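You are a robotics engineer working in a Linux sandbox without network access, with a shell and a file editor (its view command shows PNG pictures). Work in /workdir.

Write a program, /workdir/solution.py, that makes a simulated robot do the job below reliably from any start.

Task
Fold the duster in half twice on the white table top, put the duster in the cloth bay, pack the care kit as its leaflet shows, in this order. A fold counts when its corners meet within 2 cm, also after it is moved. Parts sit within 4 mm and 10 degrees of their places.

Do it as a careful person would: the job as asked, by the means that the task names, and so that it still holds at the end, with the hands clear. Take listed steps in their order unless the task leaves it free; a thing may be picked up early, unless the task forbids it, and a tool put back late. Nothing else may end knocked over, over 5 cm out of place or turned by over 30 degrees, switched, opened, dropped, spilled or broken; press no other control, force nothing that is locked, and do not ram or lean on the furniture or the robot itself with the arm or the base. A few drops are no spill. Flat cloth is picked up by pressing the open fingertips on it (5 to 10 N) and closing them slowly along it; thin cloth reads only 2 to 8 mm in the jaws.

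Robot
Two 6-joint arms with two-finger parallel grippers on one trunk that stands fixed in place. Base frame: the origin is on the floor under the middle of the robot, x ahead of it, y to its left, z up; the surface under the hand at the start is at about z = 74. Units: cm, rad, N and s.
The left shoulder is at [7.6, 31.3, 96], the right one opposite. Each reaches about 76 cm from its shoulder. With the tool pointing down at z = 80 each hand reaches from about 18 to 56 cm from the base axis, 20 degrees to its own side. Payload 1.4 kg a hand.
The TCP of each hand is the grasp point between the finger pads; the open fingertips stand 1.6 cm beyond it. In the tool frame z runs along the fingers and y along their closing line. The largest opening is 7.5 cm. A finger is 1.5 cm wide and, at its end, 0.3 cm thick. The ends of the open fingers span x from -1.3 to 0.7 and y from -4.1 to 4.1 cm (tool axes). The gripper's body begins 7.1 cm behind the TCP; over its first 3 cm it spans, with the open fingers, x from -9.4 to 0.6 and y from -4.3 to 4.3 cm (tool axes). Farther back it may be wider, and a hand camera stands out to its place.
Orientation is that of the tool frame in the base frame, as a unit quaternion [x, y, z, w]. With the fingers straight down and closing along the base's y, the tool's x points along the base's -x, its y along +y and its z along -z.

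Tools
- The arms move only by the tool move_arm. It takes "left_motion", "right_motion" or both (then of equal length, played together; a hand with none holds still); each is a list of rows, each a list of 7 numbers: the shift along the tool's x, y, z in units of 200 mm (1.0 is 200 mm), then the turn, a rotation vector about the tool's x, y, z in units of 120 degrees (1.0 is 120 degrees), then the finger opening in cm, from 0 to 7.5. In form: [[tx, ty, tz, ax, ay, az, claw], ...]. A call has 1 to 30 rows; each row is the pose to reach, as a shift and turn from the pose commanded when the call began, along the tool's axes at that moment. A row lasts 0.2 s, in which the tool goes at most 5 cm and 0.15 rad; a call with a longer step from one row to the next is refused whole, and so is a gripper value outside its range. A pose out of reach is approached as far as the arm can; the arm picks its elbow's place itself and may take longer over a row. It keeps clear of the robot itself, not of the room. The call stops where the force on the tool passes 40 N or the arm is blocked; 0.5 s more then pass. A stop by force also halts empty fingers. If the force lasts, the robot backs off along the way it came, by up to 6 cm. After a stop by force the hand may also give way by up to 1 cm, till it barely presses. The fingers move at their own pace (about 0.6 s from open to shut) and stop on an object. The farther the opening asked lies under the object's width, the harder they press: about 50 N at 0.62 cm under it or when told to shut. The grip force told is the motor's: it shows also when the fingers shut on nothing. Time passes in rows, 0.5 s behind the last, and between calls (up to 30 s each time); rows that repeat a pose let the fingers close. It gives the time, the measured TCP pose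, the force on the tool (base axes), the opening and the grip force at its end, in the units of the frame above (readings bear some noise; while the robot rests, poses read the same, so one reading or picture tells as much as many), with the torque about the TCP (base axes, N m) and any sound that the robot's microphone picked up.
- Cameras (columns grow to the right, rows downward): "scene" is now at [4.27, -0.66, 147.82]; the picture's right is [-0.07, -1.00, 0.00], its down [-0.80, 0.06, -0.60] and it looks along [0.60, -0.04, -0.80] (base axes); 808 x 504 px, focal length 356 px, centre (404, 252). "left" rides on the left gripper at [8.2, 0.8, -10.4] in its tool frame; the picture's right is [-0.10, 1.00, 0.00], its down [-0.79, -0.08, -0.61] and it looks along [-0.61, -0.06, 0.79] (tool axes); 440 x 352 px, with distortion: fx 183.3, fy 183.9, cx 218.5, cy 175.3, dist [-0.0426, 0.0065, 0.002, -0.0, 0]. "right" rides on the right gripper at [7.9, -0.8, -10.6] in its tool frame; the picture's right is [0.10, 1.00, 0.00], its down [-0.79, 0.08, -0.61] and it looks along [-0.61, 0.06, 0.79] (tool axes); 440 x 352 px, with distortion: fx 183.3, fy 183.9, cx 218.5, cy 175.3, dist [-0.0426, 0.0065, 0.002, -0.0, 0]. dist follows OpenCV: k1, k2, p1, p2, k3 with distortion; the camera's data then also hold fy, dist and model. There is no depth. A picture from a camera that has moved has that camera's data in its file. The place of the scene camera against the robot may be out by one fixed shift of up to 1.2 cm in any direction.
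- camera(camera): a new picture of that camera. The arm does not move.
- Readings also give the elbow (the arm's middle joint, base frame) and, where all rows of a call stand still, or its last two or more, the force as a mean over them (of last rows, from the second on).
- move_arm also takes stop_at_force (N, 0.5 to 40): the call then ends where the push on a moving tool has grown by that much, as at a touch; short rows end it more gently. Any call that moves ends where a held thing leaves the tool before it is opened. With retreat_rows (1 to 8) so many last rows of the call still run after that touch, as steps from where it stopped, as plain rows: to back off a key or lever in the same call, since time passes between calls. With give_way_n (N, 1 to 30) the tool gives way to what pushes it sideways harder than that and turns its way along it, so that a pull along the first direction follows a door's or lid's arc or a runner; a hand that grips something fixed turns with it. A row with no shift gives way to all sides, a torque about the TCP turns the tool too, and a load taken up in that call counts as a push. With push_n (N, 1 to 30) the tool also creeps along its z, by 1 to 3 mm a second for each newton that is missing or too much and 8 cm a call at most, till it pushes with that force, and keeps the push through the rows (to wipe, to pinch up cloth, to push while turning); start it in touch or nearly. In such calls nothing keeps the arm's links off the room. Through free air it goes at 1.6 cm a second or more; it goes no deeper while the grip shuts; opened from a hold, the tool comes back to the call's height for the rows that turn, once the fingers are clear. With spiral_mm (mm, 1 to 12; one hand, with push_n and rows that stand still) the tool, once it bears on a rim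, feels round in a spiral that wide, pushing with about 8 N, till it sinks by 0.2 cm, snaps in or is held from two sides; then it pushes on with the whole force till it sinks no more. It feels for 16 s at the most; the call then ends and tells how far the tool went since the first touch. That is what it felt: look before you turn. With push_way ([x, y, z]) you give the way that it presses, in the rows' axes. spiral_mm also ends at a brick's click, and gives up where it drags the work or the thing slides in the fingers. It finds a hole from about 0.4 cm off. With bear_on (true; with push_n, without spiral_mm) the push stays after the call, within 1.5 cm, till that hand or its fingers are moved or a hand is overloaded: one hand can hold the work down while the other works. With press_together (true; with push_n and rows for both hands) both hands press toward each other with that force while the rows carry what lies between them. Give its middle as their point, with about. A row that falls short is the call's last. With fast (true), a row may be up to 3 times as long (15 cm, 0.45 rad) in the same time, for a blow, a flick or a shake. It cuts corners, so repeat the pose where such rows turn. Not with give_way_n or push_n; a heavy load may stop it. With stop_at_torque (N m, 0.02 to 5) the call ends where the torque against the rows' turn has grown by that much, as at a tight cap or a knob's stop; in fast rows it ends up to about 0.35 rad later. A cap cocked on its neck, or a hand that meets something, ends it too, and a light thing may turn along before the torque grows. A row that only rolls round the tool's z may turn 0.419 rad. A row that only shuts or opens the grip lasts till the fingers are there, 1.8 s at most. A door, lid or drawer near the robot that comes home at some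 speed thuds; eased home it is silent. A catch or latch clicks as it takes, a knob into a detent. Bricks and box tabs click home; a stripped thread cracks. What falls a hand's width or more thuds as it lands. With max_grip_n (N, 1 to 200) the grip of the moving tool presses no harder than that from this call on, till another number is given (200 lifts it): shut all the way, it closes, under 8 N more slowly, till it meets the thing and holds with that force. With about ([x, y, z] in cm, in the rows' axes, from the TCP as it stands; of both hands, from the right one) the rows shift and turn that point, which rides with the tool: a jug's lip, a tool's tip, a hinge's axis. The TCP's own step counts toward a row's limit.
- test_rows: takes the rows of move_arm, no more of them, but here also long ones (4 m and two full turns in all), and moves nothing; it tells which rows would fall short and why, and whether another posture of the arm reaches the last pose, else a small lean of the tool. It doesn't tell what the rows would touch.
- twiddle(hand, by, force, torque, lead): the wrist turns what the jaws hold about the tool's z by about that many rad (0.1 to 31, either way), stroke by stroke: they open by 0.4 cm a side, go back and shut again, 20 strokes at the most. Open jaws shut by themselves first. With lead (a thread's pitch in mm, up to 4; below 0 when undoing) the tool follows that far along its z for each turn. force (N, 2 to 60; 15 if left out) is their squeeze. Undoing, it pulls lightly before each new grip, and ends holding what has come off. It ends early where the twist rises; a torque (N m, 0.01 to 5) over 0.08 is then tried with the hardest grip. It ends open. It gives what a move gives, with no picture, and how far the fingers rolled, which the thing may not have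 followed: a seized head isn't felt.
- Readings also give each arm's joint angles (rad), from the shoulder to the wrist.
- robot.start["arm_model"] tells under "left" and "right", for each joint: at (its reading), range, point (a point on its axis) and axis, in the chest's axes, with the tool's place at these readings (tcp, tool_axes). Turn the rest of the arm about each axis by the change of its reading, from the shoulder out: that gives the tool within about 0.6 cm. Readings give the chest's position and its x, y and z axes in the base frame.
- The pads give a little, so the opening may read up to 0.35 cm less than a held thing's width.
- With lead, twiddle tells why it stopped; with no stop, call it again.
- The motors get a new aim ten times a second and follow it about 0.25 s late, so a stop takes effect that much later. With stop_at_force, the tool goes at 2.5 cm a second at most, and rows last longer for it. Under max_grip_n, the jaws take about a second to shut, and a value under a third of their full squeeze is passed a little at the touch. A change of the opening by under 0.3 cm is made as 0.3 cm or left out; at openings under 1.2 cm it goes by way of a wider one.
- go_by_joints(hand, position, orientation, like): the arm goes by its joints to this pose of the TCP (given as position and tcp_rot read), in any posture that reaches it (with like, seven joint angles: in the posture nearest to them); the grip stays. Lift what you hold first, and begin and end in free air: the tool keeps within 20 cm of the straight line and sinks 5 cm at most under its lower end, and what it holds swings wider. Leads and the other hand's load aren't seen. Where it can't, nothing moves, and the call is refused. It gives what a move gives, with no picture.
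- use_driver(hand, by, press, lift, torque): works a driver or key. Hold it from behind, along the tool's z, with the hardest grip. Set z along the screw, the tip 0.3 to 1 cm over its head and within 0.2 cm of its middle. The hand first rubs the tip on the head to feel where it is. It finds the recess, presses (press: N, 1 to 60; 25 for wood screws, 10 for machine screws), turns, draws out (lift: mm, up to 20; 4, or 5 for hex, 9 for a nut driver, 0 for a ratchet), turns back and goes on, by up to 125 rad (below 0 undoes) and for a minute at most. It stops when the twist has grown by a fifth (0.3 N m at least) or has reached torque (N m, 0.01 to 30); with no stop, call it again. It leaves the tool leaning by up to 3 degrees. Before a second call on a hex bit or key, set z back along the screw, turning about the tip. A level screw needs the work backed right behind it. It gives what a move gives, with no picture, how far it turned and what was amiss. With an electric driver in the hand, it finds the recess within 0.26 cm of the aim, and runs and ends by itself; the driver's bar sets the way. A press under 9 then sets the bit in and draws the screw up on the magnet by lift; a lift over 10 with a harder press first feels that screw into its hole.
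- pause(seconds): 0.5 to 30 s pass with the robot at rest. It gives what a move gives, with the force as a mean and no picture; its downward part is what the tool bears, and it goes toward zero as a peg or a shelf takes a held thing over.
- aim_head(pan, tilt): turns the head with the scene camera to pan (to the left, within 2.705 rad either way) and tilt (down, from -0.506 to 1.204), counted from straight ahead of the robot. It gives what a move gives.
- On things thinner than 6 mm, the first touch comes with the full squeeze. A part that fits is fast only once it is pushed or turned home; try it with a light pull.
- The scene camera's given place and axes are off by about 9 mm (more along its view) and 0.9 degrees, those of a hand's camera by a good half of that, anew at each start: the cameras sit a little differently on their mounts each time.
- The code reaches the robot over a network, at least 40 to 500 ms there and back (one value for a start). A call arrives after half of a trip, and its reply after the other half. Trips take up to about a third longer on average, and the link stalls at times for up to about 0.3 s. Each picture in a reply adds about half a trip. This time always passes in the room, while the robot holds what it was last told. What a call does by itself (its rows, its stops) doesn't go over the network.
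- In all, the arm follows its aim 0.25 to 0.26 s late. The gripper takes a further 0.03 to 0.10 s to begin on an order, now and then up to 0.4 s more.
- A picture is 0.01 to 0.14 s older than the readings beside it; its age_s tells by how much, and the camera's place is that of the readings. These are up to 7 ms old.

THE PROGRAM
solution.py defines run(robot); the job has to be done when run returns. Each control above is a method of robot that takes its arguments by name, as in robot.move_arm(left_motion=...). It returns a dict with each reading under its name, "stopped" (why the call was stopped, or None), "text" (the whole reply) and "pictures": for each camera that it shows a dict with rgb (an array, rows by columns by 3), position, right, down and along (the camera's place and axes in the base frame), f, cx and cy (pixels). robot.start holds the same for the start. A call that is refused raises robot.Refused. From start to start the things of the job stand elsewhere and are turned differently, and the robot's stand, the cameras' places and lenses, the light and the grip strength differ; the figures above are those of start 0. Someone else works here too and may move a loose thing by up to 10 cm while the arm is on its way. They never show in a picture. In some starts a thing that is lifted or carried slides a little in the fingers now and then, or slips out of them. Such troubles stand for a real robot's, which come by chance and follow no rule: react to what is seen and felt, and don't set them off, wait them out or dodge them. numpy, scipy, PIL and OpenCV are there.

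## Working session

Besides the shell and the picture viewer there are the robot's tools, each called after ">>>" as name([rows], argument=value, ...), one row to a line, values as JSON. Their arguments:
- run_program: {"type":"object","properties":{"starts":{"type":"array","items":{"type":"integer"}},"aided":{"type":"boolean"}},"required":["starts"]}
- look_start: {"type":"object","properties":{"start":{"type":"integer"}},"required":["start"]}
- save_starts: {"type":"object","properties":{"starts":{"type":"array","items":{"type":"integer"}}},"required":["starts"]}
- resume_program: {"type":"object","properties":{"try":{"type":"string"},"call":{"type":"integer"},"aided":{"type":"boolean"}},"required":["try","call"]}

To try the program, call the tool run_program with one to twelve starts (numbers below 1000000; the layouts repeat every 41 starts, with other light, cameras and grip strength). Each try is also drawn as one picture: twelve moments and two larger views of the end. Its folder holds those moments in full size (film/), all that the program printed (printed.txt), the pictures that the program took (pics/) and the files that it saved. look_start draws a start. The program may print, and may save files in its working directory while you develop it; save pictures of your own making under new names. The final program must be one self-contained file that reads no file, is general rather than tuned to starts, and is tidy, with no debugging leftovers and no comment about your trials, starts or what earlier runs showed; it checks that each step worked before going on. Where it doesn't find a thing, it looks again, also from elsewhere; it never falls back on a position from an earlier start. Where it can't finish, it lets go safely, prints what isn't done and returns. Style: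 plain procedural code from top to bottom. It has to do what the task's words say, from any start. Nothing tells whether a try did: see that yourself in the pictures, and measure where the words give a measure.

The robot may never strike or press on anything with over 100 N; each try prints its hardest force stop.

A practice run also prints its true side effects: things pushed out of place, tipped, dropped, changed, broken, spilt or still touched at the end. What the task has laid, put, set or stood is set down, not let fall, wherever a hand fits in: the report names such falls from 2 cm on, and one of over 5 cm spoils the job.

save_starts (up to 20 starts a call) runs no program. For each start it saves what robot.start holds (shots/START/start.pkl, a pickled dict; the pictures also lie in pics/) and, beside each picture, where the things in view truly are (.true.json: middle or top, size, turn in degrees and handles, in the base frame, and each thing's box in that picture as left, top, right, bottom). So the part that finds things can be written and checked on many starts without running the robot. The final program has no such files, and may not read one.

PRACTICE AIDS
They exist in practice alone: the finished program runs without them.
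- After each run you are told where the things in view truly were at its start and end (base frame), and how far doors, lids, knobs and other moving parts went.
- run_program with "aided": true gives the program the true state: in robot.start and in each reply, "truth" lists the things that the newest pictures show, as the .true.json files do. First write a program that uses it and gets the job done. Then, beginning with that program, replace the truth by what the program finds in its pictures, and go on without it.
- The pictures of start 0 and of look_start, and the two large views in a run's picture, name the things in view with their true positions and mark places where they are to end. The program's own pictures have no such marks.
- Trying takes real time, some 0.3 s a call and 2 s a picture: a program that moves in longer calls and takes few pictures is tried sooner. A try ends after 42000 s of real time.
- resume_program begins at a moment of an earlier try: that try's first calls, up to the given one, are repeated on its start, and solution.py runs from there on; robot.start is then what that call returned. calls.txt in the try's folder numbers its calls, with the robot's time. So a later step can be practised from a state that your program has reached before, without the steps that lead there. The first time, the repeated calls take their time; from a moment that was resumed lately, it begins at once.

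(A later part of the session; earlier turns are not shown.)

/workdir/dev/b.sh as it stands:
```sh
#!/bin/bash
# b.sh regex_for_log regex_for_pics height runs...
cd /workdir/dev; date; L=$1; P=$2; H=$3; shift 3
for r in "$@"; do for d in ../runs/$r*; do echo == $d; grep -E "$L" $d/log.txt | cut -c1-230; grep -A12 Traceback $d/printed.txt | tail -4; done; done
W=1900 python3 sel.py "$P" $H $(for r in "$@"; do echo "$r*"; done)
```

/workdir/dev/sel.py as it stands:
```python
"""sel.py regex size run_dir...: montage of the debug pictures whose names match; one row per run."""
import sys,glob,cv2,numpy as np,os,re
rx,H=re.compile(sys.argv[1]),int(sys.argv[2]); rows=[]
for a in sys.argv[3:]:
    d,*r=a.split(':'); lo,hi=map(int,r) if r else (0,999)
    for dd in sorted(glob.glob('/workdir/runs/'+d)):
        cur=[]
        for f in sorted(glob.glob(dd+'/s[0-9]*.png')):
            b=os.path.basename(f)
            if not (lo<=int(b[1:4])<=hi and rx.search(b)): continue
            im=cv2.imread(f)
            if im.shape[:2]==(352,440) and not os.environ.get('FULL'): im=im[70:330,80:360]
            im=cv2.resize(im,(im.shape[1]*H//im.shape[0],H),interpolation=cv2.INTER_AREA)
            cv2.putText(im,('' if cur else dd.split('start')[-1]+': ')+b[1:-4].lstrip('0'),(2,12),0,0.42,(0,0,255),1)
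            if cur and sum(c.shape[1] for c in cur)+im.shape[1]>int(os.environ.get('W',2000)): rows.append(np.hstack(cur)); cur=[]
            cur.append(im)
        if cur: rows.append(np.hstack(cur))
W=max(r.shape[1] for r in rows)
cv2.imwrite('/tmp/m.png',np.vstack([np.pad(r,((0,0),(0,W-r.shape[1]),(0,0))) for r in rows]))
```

```bash
cd /workdir/dev; ./b.sh 'SHOW|pinch|LOST|PLAY|behind|RELEASED|PATTED|packet|corner|GOT|WALL|VERDICT|MEAS|is_sq' '_L|_R|right_[gw]|chk|packet' 240 171
```

```text
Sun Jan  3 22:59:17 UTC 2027
== ../runs/171_start1
 500.1 corner right 0.82 [32.56 -6.49] [-0.1  0.5] -0.03 (2, array([ 3.1, 13.9])) 
 517.2    pinch right [35.22 -5.87] open 3.6 down [-0.29  0.03  0.14] got [0.54 1.37 0.28] gap 0.2 (2, [-0.7, 12.2, -1.6])
 527.1 corner left 0.80 [34.78  8.27] [ 0.3 -0.8] -0.06 (3, array([0. , 0.2])) 
 530.5 behind [-0.03 -0.11  0.8 ]
 530.5 SHOW ready top/bot [[0.2, 0.9, 0.9], [0.4, 0.9, 0.2]] L [1.4 4.3 2.9] K [5.9 8.6 9. ] in tool [[3.4, -2.1, -1.1], [3.8, -2.3, -0.5]] F 0.8 5.97 0.2 far [[29.6, 0.3, 0.1], [29.4, 0.2, 0.9]]
 533.0 SHOW in top/bot [[0.4, 0.7, 0.8], [0.5, 1.1, 0.3]] L [4.6 4.6 2.9] K [5.9 8.6 9. ] in tool [[2.9, -4.6, -2.8], [2.8, -4.8, -2.2]] F -0.2 5.97 0.2 far [[29.6, 0.3, 0.1], [29.4, 0.2, 0.9]]
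 537.7 SHOW shut top/bot [[2.0, 0.5, 3.3], [2.1, 0.8, 2.3]] L [3.5 4.9 2.2] K [5.8 8.7 9. ] in tool [[2.6, -0.5, -4.0], [2.9, -1.0, -3.1]] F 2.0 0.2 0.2 far [[29.4, 0.2, 0.1], [29.3, 0.2, 0.9]]
 543.5 SHOW lay top/bot [[-10.1, 1.2, 17.6], [-11.3, 1.0, 16.8]] L [-10.8   4.8  14.8] K [-10.8  12.1  14.1] in tool [[2.5, 0.7, -3.7], [3.0, -0.4, -3.0]] F 0.2 0.2 0.2 far [[7.4, 1.1, 0.1], [7.2, 1.1, 1.0]]
 543.5 corner left 0.80 [41.92  7.19] [-0.6 -1.2] 0.00 (1, array([0.4, 0.2])) 
 548.6 SHOW lay top/bot [[0.6, 1.8, 9.2], [-0.9, 1.5, 8.9]] L [-1.5  5.1  6.9] K [-1.5 12.9  7.2] in tool [[2.3, 1.2, -3.7], [2.8, -0.1, -3.1]] F -0.9 0.2 0.2 far [[7.3, 1.0, 0.1], [7.0, 1.0, 0.9]]
 548.6 corner left 0.82 [41.32  5.99] [-0.2  0.4] 0.06 (1, array([ 0.5, -0.1])) 
 551.7 SHOW lay top/bot [[4.4, 1.9, 5.3], [3.0, 1.8, 5.3]] L [2.4 5.4 3.6] K [ 3.1 13.2  4.1] in tool [[2.5, 1.2, -3.5], [2.8, -0.1, -2.9]] F -0.4 0.2 0.2 far [[7.2, 0.5, 0.1], [7.1, 0.5, 0.9]]
 551.7 corner left 0.81 [41.12  6.39] [0.1 0.4] 0.18 (1, array([ 0.5, -0. ])) 
 554.8 SHOW down top/bot [[6.0, 1.2, 4.0], [4.2, 2.1, 4.3]] L [4.7 5.2 2.2] K [ 7.2 12.5  2.7] in tool [[2.5, 0.9, -3.6], [2.4, -0.9, -2.7]] F 4.0 0.2 0.2 far [[6.4, -0.2, 0.1], [6.4, -0.1, 0.7]]
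 557.8 RELEASED (0.1 0.1 0.1) (0.9 -0.8 0.1) (0.3 -0.9 0.9) max 1.3
 563.5 corner left 0.76 [41.22  6.79] [1.6 1.1] 0.18 (1, array([-0.1, -0. ])) BLUNT
 573.6 corner left 0.55 [42.82  7.89] [0. 0.] 0.00 (3, array([2. , 2.8])) BLUNT
 580.9 PATTED (0.0 0.1 0.1) (0.9 -0.8 0.1) (0.2 -0.8 0.9) max 1.3
 585.8 corner left 0.55 [41.22  6.79] [0. 0.] 0.00 (3, array([3.6, 4. ])) 
 585.8 MEASURE 2 left None
 585.8 VERDICT 2 False [0.1, 1.3, 1.1, 1.2, 1.2, 1.2]
 596.2 top 22 packet ([[44.1, 11.7, 74.1], [44.1, 11.8, 74.2], [45.1, 11.0, 74.2], [44.4, 11.0, 75.0]], 0.26, 75.9) area 203 [0.1, 1.3, 1.1, 1.2, 1.2, 1.2]
 596.2 is_square 14.524542808532715 14.914616584777832 0.935517973871246
 598.1 MARK packet
 602.3 corner right 0.79 [35.23 -6.25] [ 0.5 -0.1] 0.06 (3, array([ 9.1, 17.1])) 
 622.4    pinch right [36.56 -4.65] open 6.2 down [-0.21  0.04  0.2 ] got [0.7  1.38 0.25] gap 0.25 (3, [8.2, 12.5, -0.6])
 622.4 GOT (0.0 0.1 0.1) (0.5 -1.2 0.1) (0.1 -0.9 1.0) max 1.4
 632.0 WALL (0.0 -0.2 0.2) (-0.3 -2.6 0.2) (-0.6 -3.2 1.2) max 3.4
 644.0 is_square 13.5 16.375 0.8634143728400618
 647.7 corner right 0.67 [ 41.72 -32.28] [-1.3 -0.8] 0.04 (1, array([-0.1, -0.2])) 
 647.7 MEASURE 3 right 0.2 1.6
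 647.7 VERDICT 3 True [0.2, 2.6, 1.0, 3.3, 2.7, 3.1]
```

View /tmp/m.png

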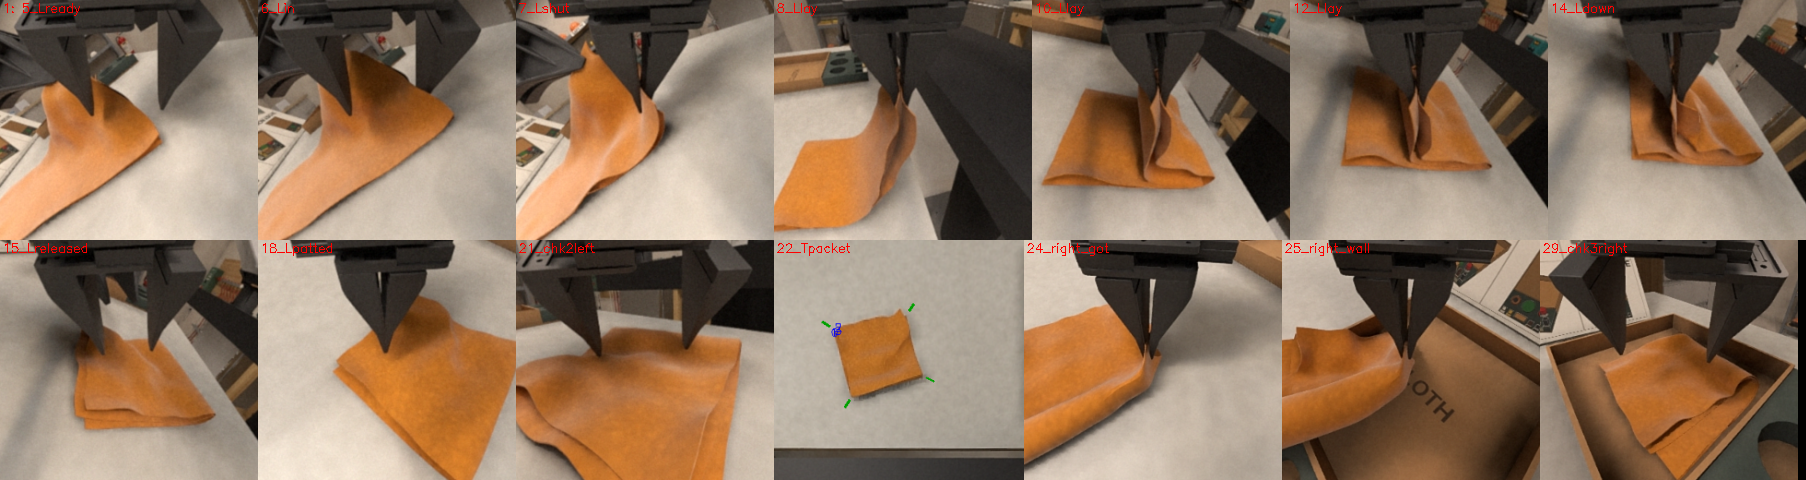

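```bash
cd /workdir/dev; wc -l *.py | tail -60; cat e_cloth.py | sed -n 1,420p
```

```text
     44 n6.py
     45 n7.py
     38 n8.py
     27 n9.py
     20 p1.py
     18 p10.py
     19 p11.py
     18 p12.py
     44 p2.py
     19 p3.py
      9 p4.py
     12 p5.py
     20 p6.py
     28 p7.py
     12 p8.py
     14 p9.py
     26 q0.py
     14 q1.py
     18 q2.py
     19 s2.py
     20 s3.py
     15 s4.py
     19 sel.py
     19 show.py
     17 st.py
     11 t10.py
     14 t11.py
     13 t12.py
      5 t13.py
     18 t14.py
     14 t15.py
     28 t16.py
     19 t17.py
     19 t2.py
     70 t3.py
     39 t4.py
     20 t5.py
     42 t6.py
     23 t7.py
     20 t8.py
     13 t9.py
      5 t_ik.py
     21 tops.py
     46 u0.py
     31 v1.py
     36 v2.py
     37 vis0.py
     12 vv.py
      8 w1.py
     11 w2.py
     22 w3.py
     15 w4.py
     22 x0.py
     32 x1.py
     83 x2.py
     10 x3.py
     15 z3.py
      9 zoom.py
     15 zz.py
  20054 total


# ---------------------------------------------------------------- seeing the duster

CLOTH = 28.8
CLOTH_Z = TABLE_Z + 0.15
SPACING = 0.25


def cloth_mask(view, pale=False):
    """Which pixels show the orange duster. Seen at a flat angle it is pale; against the caddy's card it must not be."""
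    view = leaving_out(view, [placed(PARTS[name]["edges"][0], pose) for name, pose in S["parts"].items()])
    caddy = np.vstack([placed(CADDY["edges"][0] * [1, 1, up], S["caddy"]) for up in (0, 1)])
    off_caddy = leaving_out(view, [caddy])["free"] > 0
    red, yellow, _ = np.moveaxis(cv2.GaussianBlur(view["tones"], (0, 0), 0.6), -1, 0)
    core = (red > 0.26) & (red < 0.72) & (yellow > np.where(off_caddy, 0.3 if pale else 0.52, 0.6))
    core = cv2.dilate(cv2.morphologyEx(np.uint8(core), cv2.MORPH_OPEN, np.ones((2, 2))), np.ones((5, 5)))
    return core * (red + yellow > np.where(off_caddy, 0.45 if pale else 0.55, 0.9)) * view["free"]


def cloth_outline(view, middle, reach, z=CLOTH_Z):
    """The duster's outline on the level z within reach of middle, anticlockwise in even steps; or None."""
    steps = np.arange(-reach, reach, 0.125)
    places = np.stack(np.broadcast_arrays(middle[0] + steps, middle[1] + steps[:, None], z), -1)
    on_table = (np.abs(places[..., :2] - S["table"]) < TABLE_HALF + 2).all(-1)
    covered = sample(np.float32(cloth_mask(view)), project(view, places), 0) * on_table
    contours = cv2.findContours(np.uint8(cv2.GaussianBlur(covered, (0, 0), 1.0) > 0.45), cv2.RETR_EXTERNAL,
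                                cv2.CHAIN_APPROX_NONE)[0]
    largest = max(contours, key=cv2.contourArea, default=None)
    if largest is None or cv2.contourArea(largest) < 12 * 64:
        return None
    points = places[largest[:, 0, 1], largest[:, 0, 0], :2]
    points = points if cv2.contourArea(largest, oriented=True) > 0 else points[::-1]
    points = sum(np.roll(points, shift, 0) for shift in (-1, 0, 1)) / 3
    way = np.append(0, np.cumsum(np.linalg.norm(np.diff(points, axis=0), axis=1)))
    return np.stack([np.interp(np.arange(0, way[-1], SPACING), way, column) for column in points.T], 1)


def area_of(outline):
    return cv2.contourArea(np.float32(outline))


def see_cloth(tag=""):
    """The duster's outline from the head; if it does not show there, from the hands that are free."""
    view = look("scene")
    outline = cloth_outline(view, S["zone"] + [14, 0], 45)
    top(tag, view, outline)  # DEV
    for hand in SIDE:
        if outline is None and not any(map(has_cloth, SIDE)):
            views = overviews(at(S["zone"] + [8, 20 * SIDE[hand]], TABLE_Z), hand)
            outlines = [cloth_outline(view, S["zone"] + [14, 0], 45) for view in views]
            outline = max((one for one in outlines if one is not None), key=area_of, default=None)
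    if outline is None:
        raise Failed("the duster is not to be found")
    return outline


def line_of(points):
    """The line through these points: a point on it, its direction, and their mean distance from it."""
    _, sizes, axes = np.linalg.svd(points - points.mean(0), full_matrices=False)
    return points.mean(0), axes[0] * np.sign(axes[0] @ (points[-1] - points[0])), sizes[1] / math.sqrt(len(points))


def leg_of(outline, corner, way, first, last):
    """The outline between two distances from a corner, anticlockwise (way 1) or clockwise."""
    return outline[(corner["index"] + int(way) * np.arange(round(first / SPACING), round(last / SPACING))) % len(outline)]


def corner_at(outline, index, first, last):
    """The corner at this point of the outline, judged by its legs between two distances from there: its tip, the way
    into the cloth, and a flaw below 1 if it is square. Legs that begin farther off pass over a dog-ear."""
    corner = {"index": index, "tip": outline[index], "legs": last}
    (a, along_a, rough_a), (b, along_b, rough_b) = (line_of(leg_of(outline, corner, way, first, last)) for way in (1, -1))
    angle = wrap(angle_of(along_b) - angle_of(along_a))
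    corner["inward"] = heading(angle_of(along_a) + angle % (2 * math.pi) / 2)
    if not 0.6 < angle < 2.5:
        return dict(corner, flaw=9.0)
    crossing = a + along_a * np.linalg.solve(np.column_stack([along_a, -along_b]), b - a)[0]
    blunt = max(0.0, norm(crossing - corner["tip"]) - first + 0.55)
    flaw = norm([(angle - math.pi / 2) / 0.5, max(rough_a, rough_b) / 0.25, blunt / 0.9, 0.6 * (first > 1)])
    return dict(corner, tip=corner["tip"] + (crossing - corner["tip"]) * (flaw < 1) * (1.0 if first > 1 else 0.5), flaw=flaw)


def corners_of(outline):
    """The corners at all points where the outline sticks out."""
    ahead, behind = np.roll(outline, -8, 0) - outline, outline - np.roll(outline, 8, 0)
    bend = np.arctan2(behind[:, 0] * ahead[:, 1] - behind[:, 1] * ahead[:, 0], (ahead * behind).sum(1))
    sharpest = np.max([np.roll(bend, shift) for shift in range(-7, 8)], 0)
    return [min(corner_at(outline, i, 0.75, 4.75), corner_at(outline, i, 2.75, 7.0), key=lambda corner: corner["flaw"])
            for i in np.nonzero((bend == sharpest) & (bend > 0.6))[0]]


def corner_in(view, corner, reach, z=CLOTH_Z):
    """Fits a right angle to the duster in a close picture, within reach of this corner. Gives it, or None."""
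    legs = corner.get("legs", 4.75)
    steps = np.arange(-reach - legs - 1.5, reach + legs + 1.5, 0.1)
    pixels = project(view, np.stack(np.broadcast_arrays(corner["tip"][0] + steps, corner["tip"][1] + steps[:, None], z), -1))
    free = sample(view["free"], pixels, 0)
    inside = cv2.GaussianBlur((2 * sample(np.float32(cloth_mask(view, True)), pixels, 0) - 1) * free, (0, 0), 2.0)
    shifts, best = grid((-reach, -reach), (reach, reach), 0.1), (0.55, None)
    lengths, depths = np.repeat(np.linspace(0.18, 0.95, 13) * legs, 6), np.tile(np.linspace(-0.75, 0.75, 6), 13)
    for turn in np.linspace(-8, 8, 13) / legs ** 2:
        a, b = (heading(angle_of(corner["inward"]) + turn + side * math.pi / 4) for side in (1, -1))
        probes = np.vstack([np.outer(lengths, a) + np.outer(depths, b), np.outer(lengths, b) + np.outer(depths, a)])
        scores = (sample(inside, (shifts[:, None] + probes - steps[0]) / 0.1) * np.tile(np.sign(depths), 2)).mean(1)
        scores -= 0.02 * np.linalg.norm(shifts, axis=1) + 0.05 * abs(turn)
        if scores.max() > best[0]:
            shift = shifts[scores.argmax()]
            blunt = sample(inside, (shift + np.array([[0.45, 0.45], [0.8, 0.4], [0.4, 0.8]]) @ [a, b] - steps[0]) / 0.1).mean() < 0
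            best = (scores.max(), dict(corner, tip=corner["tip"] + shift, inward=unit(a + b), blunt=blunt, fit=scores.max()))
    found = best[1] or corner  # DEV
    keep(view, view["name"] + "_corner", [at(found["tip"] + 3 * k * heading(angle_of(found["inward"]) + s * math.pi / 4), z) for k in (0, 1) for s in (1, -1)])  # DEV
    print("corner", view["name"], "%.2f" % best[0], corner["tip"], found["tip"] - corner["tip"], "%.2f" % wrap(angle_of(found["inward"]) - angle_of(corner["inward"])), near_corner(found["tip"]), "BLUNT" * int(found.get("blunt", 0)))  # DEV
    return best[1]


def rectangle_of(outline):
    """The rectangle round an outline: its middle, its long side's heading (ahead or to the right), length and width."""
    middle, sizes, angle = cv2.minAreaRect(np.float32(outline))
    angle = wrap(math.radians(angle + 90 * (sizes[1] > sizes[0])) + math.pi / 4, math.pi) - math.pi / 4
    return np.array(middle), angle, max(sizes), min(sizes)


def openness(outline):
    return area_of(outline) / CLOTH ** 2


# ---------------------------------------------------------------- holding the duster

# A scoop has one fingertip on the table this far outside an edge, and the other on the cloth this far inside it.
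OUTSIDE, DEEP = 1.2, 4.0
# The hands scoop an edge this far in from its corners, and pinch a corner this far from its tip.
INSET, OFF_TIP = 1.5, 2.7
# Held by a hem, the duster hangs this long. One layer reads less than TWO_LAYERS between the fingers.
HANGS, TWO_LAYERS = 25.8, 0.26
# Laying an end down, the fingers trail by this angle and stop this far short of its place.
TRAIL, HELD = 0.65, 2.3
# The hands keep an edge taut by drawing this much apart.
TAUT = 0.6


class LostHold(Exception):
    """The duster is not in the fingers as it should be."""


def has_cloth(hand):
    return S["grip"][hand] < 0.5 and gap(hand) > max(0.07, S["grip"][hand] + 0.03)


def tip_of(hand):
    return placed(TIP, S["pose"][hand])


def between_hands():
    return (tip_of("left") - tip_of("right"))[:2]


def holding(hand, spot, height, R, towards=None):
    """The pose with the fingertips at this height over spot, leaning outwards as far as the reach needs."""
    tip = at(spot, S["felt table"][hand] + height)
    axis = at(left_of(heading(bearing(hand, spot)) if towards is None else towards), 0)
    for lean in np.arange(0, 1.2, 0.025):
        leant = rot(-lean * axis) @ R
        if margin(hand, tip - leant @ TIP, leant, slice(1, 4)) > 0.1:
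            break
    return tip - leant @ TIP, leant


def pitch_for(span):
    """How far two hands that face each other lean apart, with their fingertips this far from each other."""
    return max(0.22, 1.12 - 0.045 * span)


def facing(end, ahead, span, stations):
    """The ways of both hands, facing each other across a line that runs ahead to end, through stations: how far
    short of that end, how high, and how much the fingers trail."""
    along = left_of(ahead)
    return {hand: [holding(hand, end + side * span / 2 * along - short * ahead, height,
                           rot(at(along * sum(trail), 0)) @ tool(angle_of(-side * along), pitch_for(span)), ahead)
                   for short, height, *trail in stations] for hand, side in SIDE.items()}


def abreast(stations, span):
    """The same over the zone, through stations (how far from its near end, how high)."""
    return facing(S["zone"], heading(0), span, [(-x, height) for x, height in stations])


def in_caddy_frame(spots):
    return (spots - S["caddy"][0][:2]) @ S["caddy"][1][:2, :2]


def level_at(spot):
    """How high over the table the duster rests at this spot."""
    x, y = in_caddy_frame(spot)
    if abs(x) > CADDY_HALF[0] or abs(y) > CADDY_HALF[1]:
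        return 0.0
    return FLOOR_Z if x > BAY_X - BAY_HALF else FOAM_Z


def cloth_obstacles():
    """What a hand has to keep off when it reaches for the duster, which may lie on the caddy or in its bay."""
    things = obstacles(("duster", "caddy", "bay"))
    pieces = [(-11, 0, 6.35, 11, FOAM_Z - 0.6)] + [(BAY_X + 10.8 * x, 10.8 * y, 0.5 + 10.5 * abs(y), 0.5 + 10.5 * abs(x), RIM_Z)
                                                   for x, y in ((1, 0), (-1, 0), (0, 1), (0, -1))]
    for k, (x, y, half_x, half_y, height) in enumerate(pieces):
        things[k] = (chain(S["caddy"], (np.array([x, y, 0]), np.eye(3))), np.array([half_x, half_y, height]), False)
    return things


def pinching(hand, spot, yaws, pitch):
    """The first pose with both fingertips on spot, closing across one of yaws and clear of everything; or None."""
    things = cloth_obstacles()
    for yaw in yaws:
        for lean in sorted(pitch + np.arange(-0.7, 0.6, 0.1), key=lambda lean: abs(lean - pitch - 0.01)):
            R = tool(yaw, lean)
            pose = (at(spot, TABLE_Z + level_at(spot) + 0.7 * abs(math.sin(lean))) - R @ TIP, R)
            if -0.55 < lean < 0.75 and min(margin(hand, *raised(pose, up)) for up in (0, 5)) > 0.08 and \
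                    clearance(placed(hand_points(5.5), raised(pose, 0.3)), things) > 0.6 and has_room(hand, pose):
                return pose
    return None


def hold_at(hand, spot, yaws, pitch, opening=DEEP + OUTSIDE, corner=None, still=(0, 0)):
    """A plan for a pinch, or None if the hand cannot get there. The hand's camera will aim it by the corner. The
    finger on the side that still points to keeps its place while they close."""
    pose = pinching(hand, spot, yaws, pitch)
    return pose and {"pose": pose, "spot": spot, "yaws": np.array(yaws), "pitch": pitch, "opening": opening,
                     "corner": corner, "still": np.array(still)}


def corner_hold(hand, corner, way, pitch, inset, depth, outside=OUTSIDE):
    """The plan for pinching the edge that leaves a corner anticlockwise (way 1) or clockwise: inset along that edge,
    with one fingertip at this depth inside it and the other one outside."""
    along, inward = (heading(angle_of(corner["inward"]) + side * way * math.pi / 4) for side in (-1, 1))
    return hold_at(hand, corner["tip"] + along * inset + inward * (depth - outside) / 2,
                   angle_of(along) + np.array([0, 0.25, -0.25]), pitch, depth + outside, corner, inward * (outside > 0))


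def fit_together(holds):
    """Whether both hands can take their holds, and the poses a little higher, without meeting each other."""
    if not all(holds.values()):
        return False
    poses = {hand: holds[hand]["pose"] for hand in SIDE}
    clouds = [placed(hand_points(5.5), pose) for pose in poses.values()]
    nearer = 0.5 * unit(poses["right"][0] - poses["left"][0]) - [0, 1.2, 0]
    places = {hand: [poses[hand][0] + nearer * side * inward + UP * up
                     for inward, up in ((-6, 14), (1, 14), (1, 9), (1, 5), (1, 0.5))] for hand, side in SIDE.items()}
    ways = {hand: [(p, reachable_pose(hand, p, wrist_angles(hand, *poses[hand]))) for p in places[hand]] for hand in SIDE}
    return cKDTree(clouds[0]).query(clouds[1])[0].min() > 2.5 and accepted(ways)


def approach(goals):
    """Takes the empty hands over everything to these poses; one after the other if they meet on the way."""
    ways = {hand: way_over(hand, goal) for hand, goal in goals.items()}
    if not travel({hand: way[:1] * (max(map(len, ways.values())) - len(way)) + way for hand, way in ways.items()}):
        withdraw([hand for hand in SIDE if not has_cloth(hand)])
        if not all(go_over(hand, goal) for hand, goal in sorted(goals.items(), key=lambda pair: -pair[1][0][0])):
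            raise LostHold


def press(frames, force, **options):
    """Runs the rows with the fingertips pressed on what lies under them."""
    down = np.mean([R.T @ -UP for _, R, _ in frames[0].values()], 0)
    return play(frames, push_n=force, push_way=[float(v) for v in unit(down)], **options)


def give_of(hand, pose):
    """How far a pressed arm gives: outwards, and along its fingers."""
    return 0.018 * (pose[0] - BASE[hand])[:2] + 1.3 * pose[1][:2, 2]


def bear_evenly(poses, force):
    """Presses the open fingertips down at these poses and rolls the hands till both tips bear alike."""
    shifts = {hand: -give_of(hand, pose) for hand, pose in poses.items()}
    turns = {hand: at(0.025 * left_of(heading(bearing(hand, p))), 0) for hand, (p, R) in poses.items()}
    gains, levers = {hand: 0.02 for hand in poses}, {hand: 0.0 for hand in poses}
    for rows in (7, 3, 3, 3, 3, 3):
        press([{hand: (S["aim"][hand][0] + at(shifts[hand] * share, -0.04 * (k + 1)),
                       rot(turns[hand] * share) @ S["aim"][hand][1], S["grip"][hand]) for hand in poses}
               for k, share in enumerate(np.linspace(0, 1, rows) if rows > 3 else np.ones(rows))], force)
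        bearing_well = []
        for hand, pose in poses.items():
            axis = unit(np.cross(pose[1][:, 1], UP))
            twist, load = axis @ S["last"][hand + "_wrist_torque"], S["last"][hand + "_ft_force"][2]
            lever = np.clip(100 * twist / max(load, 3.0) / (S["grip"][hand] / 2), -1, 1)
            gains[hand] *= 0.55 if lever * levers[hand] < -0.1 else 1.0
            shifts[hand], turns[hand] = 0.5 * (placed(TIP, pose) - tip_of(hand))[:2], gains[hand] * lever * axis
            levers[hand] = lever
            bearing_well.append(abs(lever) < 0.45 and load > 0.7 * force)
            print("   bear", hand, "%.2f" % lever, load, -2 * shifts[hand])  # DEV
        if all(bearing_well):
            break
    for hand, pose in poses.items():
        S["felt table"][hand] = TABLE_Z + np.clip((tip_of(hand) - placed(TIP, pose))[2] - 0.1, -0.7, 0.7)


def pinch(holds, force):
    """Pinches up the cloth as planned and lifts it a little."""
    poses, openings = ({hand: hold[key] for hand, hold in holds.items()} for key in ("pose", "opening"))
    if not play(rows_through([{hand: (*raised(pose, up), openings[hand]) for hand, pose in poses.items()}
                              for up in (3.0, 1.2, 0.8)], 3.0)):
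        raise LostHold
    behind = {hand: np.clip(S["aim"][hand][0] - S["pose"][hand][0], -0.8, 0.8) for hand in poses}
    play([{hand: (p + behind[hand] * [1, 1, 0.5] + UP * 0.5, R, openings[hand]) for hand, (p, R) in poses.items()}] * 2)
    bear_evenly(poses, force)
    down = {hand: tip_of(hand) - placed(TIP, pose) for hand, pose in poses.items()}  # DEV
    for _ in range(3):
        openings = {hand: min(openings[hand], gap(hand)) * (gap(hand) > 0.5) for hand in poses}
        shares = [*np.linspace(0, 1, round(max(openings.values()) / 0.4) + 1), 1]
        if press([{hand: (S["aim"][hand][0] + at(holds[hand]["still"] * 0.5 * share * opening, -0.04 * (k + 1)),
                          S["aim"][hand][1], float(opening * (1 - share))) for hand, opening in openings.items()}
                  for k, share in enumerate(shares)], force):
            break
    S["grip"].update({hand: 0.0 for hand in poses})
    got = {hand: tip_of(hand) - placed(TIP, pose) for hand, pose in poses.items()}  # DEV
    play(rows_through([{hand: (*raised(S["aim"][hand], 4.0), 0.0) for hand in poses}] * 2, 2.0))
    resync(*poses)
    if max(map(gap, poses)) > 0.5:
        set_grip(poses, [0.0] * 4)
    picture(list(poses)[0])  # DEV
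    for hand in poses: print("   pinch", hand, placed(TIP, poses[hand])[:2], "open %.1f" % holds[hand]["opening"], "down", down[hand], "got", got[hand], "gap", gap(hand), near_corner3(tip_of(hand)))  # DEV


def aimed(hand, hold, layers, reach=2.5):
    """The same plan after a look with the hand's camera; None if the duster is no longer there, or its corner is
    not found where several layers are to be taken."""
    view, corner, spot = look(hand), hold["corner"], hold["spot"]
    z = CLOTH_Z + 0.1 * (layers - 1) + level_at(spot)
    seen = corner and corner_in(view, corner, reach, z)
    if seen is None:
        pixels = project(view, np.column_stack([grid(spot - 3.5, spot + 3.5, 0.5), np.full(225, z)]))
        covered = sample(np.float32(cloth_mask(view, True)), pixels, 0).sum()
        return hold if covered >= 0.15 * sample(view["free"], pixels, 0).sum() and layers == 1 else None
    turn = wrap(angle_of(seen["inward"]) - angle_of(corner["inward"]))
    R = rot([0, 0, turn])[:2, :2]
    return hold_at(hand, seen["tip"] + R @ (spot - corner["tip"]), hold["yaws"] + turn, hold["pitch"], hold["opening"],
                   seen, R @ hold["still"])


def hovering(hold):
    """The pose over a hold from which the hand's camera also sees its corner."""
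    p, R = hold["pose"]
    to_corner = hold["corner"]["tip"] - hold["spot"] if hold["corner"] else np.zeros(2)
    return p + at(unit(to_corner) * max(0.3 * norm(to_corner), norm(to_corner) - 2.5), 5.0), R


def take_up(holds, force=6, layers=1):
    """The hands go to their holds and pinch up the duster; one that gets nothing tries again, reaching farther in.
    Gives the holds taken."""
    S["grip"].update({hand: hold["opening"] for hand, hold in holds.items()})
    approach({hand: hovering(hold) for hand, hold in holds.items()})
    hands = list(holds)
    for _ in range(3):
        holds = dict(holds, **{hand: aimed(hand, holds[hand], layers) for hand in hands})
        if not all(holds.values()):
            break
        pinch({hand: holds[hand] for hand in hands}, force)
        hands = [hand for hand in holds if not has_cloth(hand)]
        if not hands:
            return holds
        for hand in hands:
            holds[hand] = dict(holds[hand], opening=min(OPEN, holds[hand]["opening"] + 0.8),
                               spot=holds[hand]["spot"] + 0.4 * holds[hand]["still"], still=0.5 * holds[hand]["still"])
        play([{hand: (*hovering(holds[hand]), holds[hand]["opening"]) for hand in hands}] * 3)
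    raise LostHold


def carry_cloth(ways, step=3.0):
    """Takes the hands that hold the duster along their ways. After a stop they go on if they still hold it."""
    frames = rows_through(frames_along(ways, step))
    for _ in range(4):
        if play(frames) or not all(map(has_cloth, ways)):
            break
        nearest = np.argmin([sum(norm(frame[hand][0] - S["pose"][hand][0]) for hand in ways) for frame in frames])
        frames = frames[min(nearest + 2, len(frames) - 1):]
    if not all(has_cloth(hand) and norm(way[-1][0] - S["pose"][hand][0]) < 8 for hand, way in ways.items()):
        raise LostHold


def let_go(*hands, wide=3.0):
    """Opens the fingers close over the table and lifts them off the cloth."""
    play([{hand: (*raised(S["aim"][hand], 0.05 * k), wide * min(k, 5) / 5) for hand in hands} for k in range(1, 7)])
    travel({hand: [raised(S["aim"][hand], 7.0)] for hand in hands}, step=2.5)


def withdraw(hands=tuple(SIDE)):
    """Takes the hands up and apart, then out of the head's view."""
    ways = {}
    for hand in hands:
        p, R = S["aim"][hand]
        if abs(p[1]) < 40:
            away = p + [max(0.0, 28 - p[0]), 8 * SIDE[hand], 7 * (p[2] < 92)]
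            ways[hand] = [(away, wrist_pose(hand, away, wrist_angles(hand, p, R)))]
    if ways:
        travel(ways)
    park(*hands)


def trailing_way(hand):
    """A way that lifts the duster off the table and draws it across the zone, so that its farthest corner trails."""
    side, here = SIDE[hand], tip_of(hand)[:2]
    first, last = S["zone"] + [7, -16 * side], S["zone"] + [12, 18 * side]
    way = [(here, 8 + 2 * level_at(here)), (0.6 * here + 0.4 * (S["zone"] + [12, 0]), 28), (first + [2, 6 * side], 39), (first, 39),
           (0.9 * first + 0.1 * last, 34), (0.1 * first + 0.9 * last, 4), (last, 2)]
    return [holding(hand, spot, height, tool(-0.7 * side, 0.3)) for spot, height in way]


def lay_aside():
    """After a mishap: lays down in the zone what a hand still holds, and takes the hands away."""
    resync(*SIDE)
    holders = [hand for hand in SIDE if has_cloth(hand)]
    high = any(tip_of(hand)[2] > TABLE_Z + 8 for hand in holders)
    if len(holders) == 2 and high:
        travel(abreast([(2, 20), (20, 2)], max(11.0, norm(between_hands()) - 1)))
    empty = [hand for hand in SIDE if hand not in holders]
    S["grip"].update({hand: 3.0 for hand in empty})
    withdraw(empty)
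    if len(holders) == 1 and high:
        travel({holders[0]: trailing_way(holders[0])})
    if holders:
```

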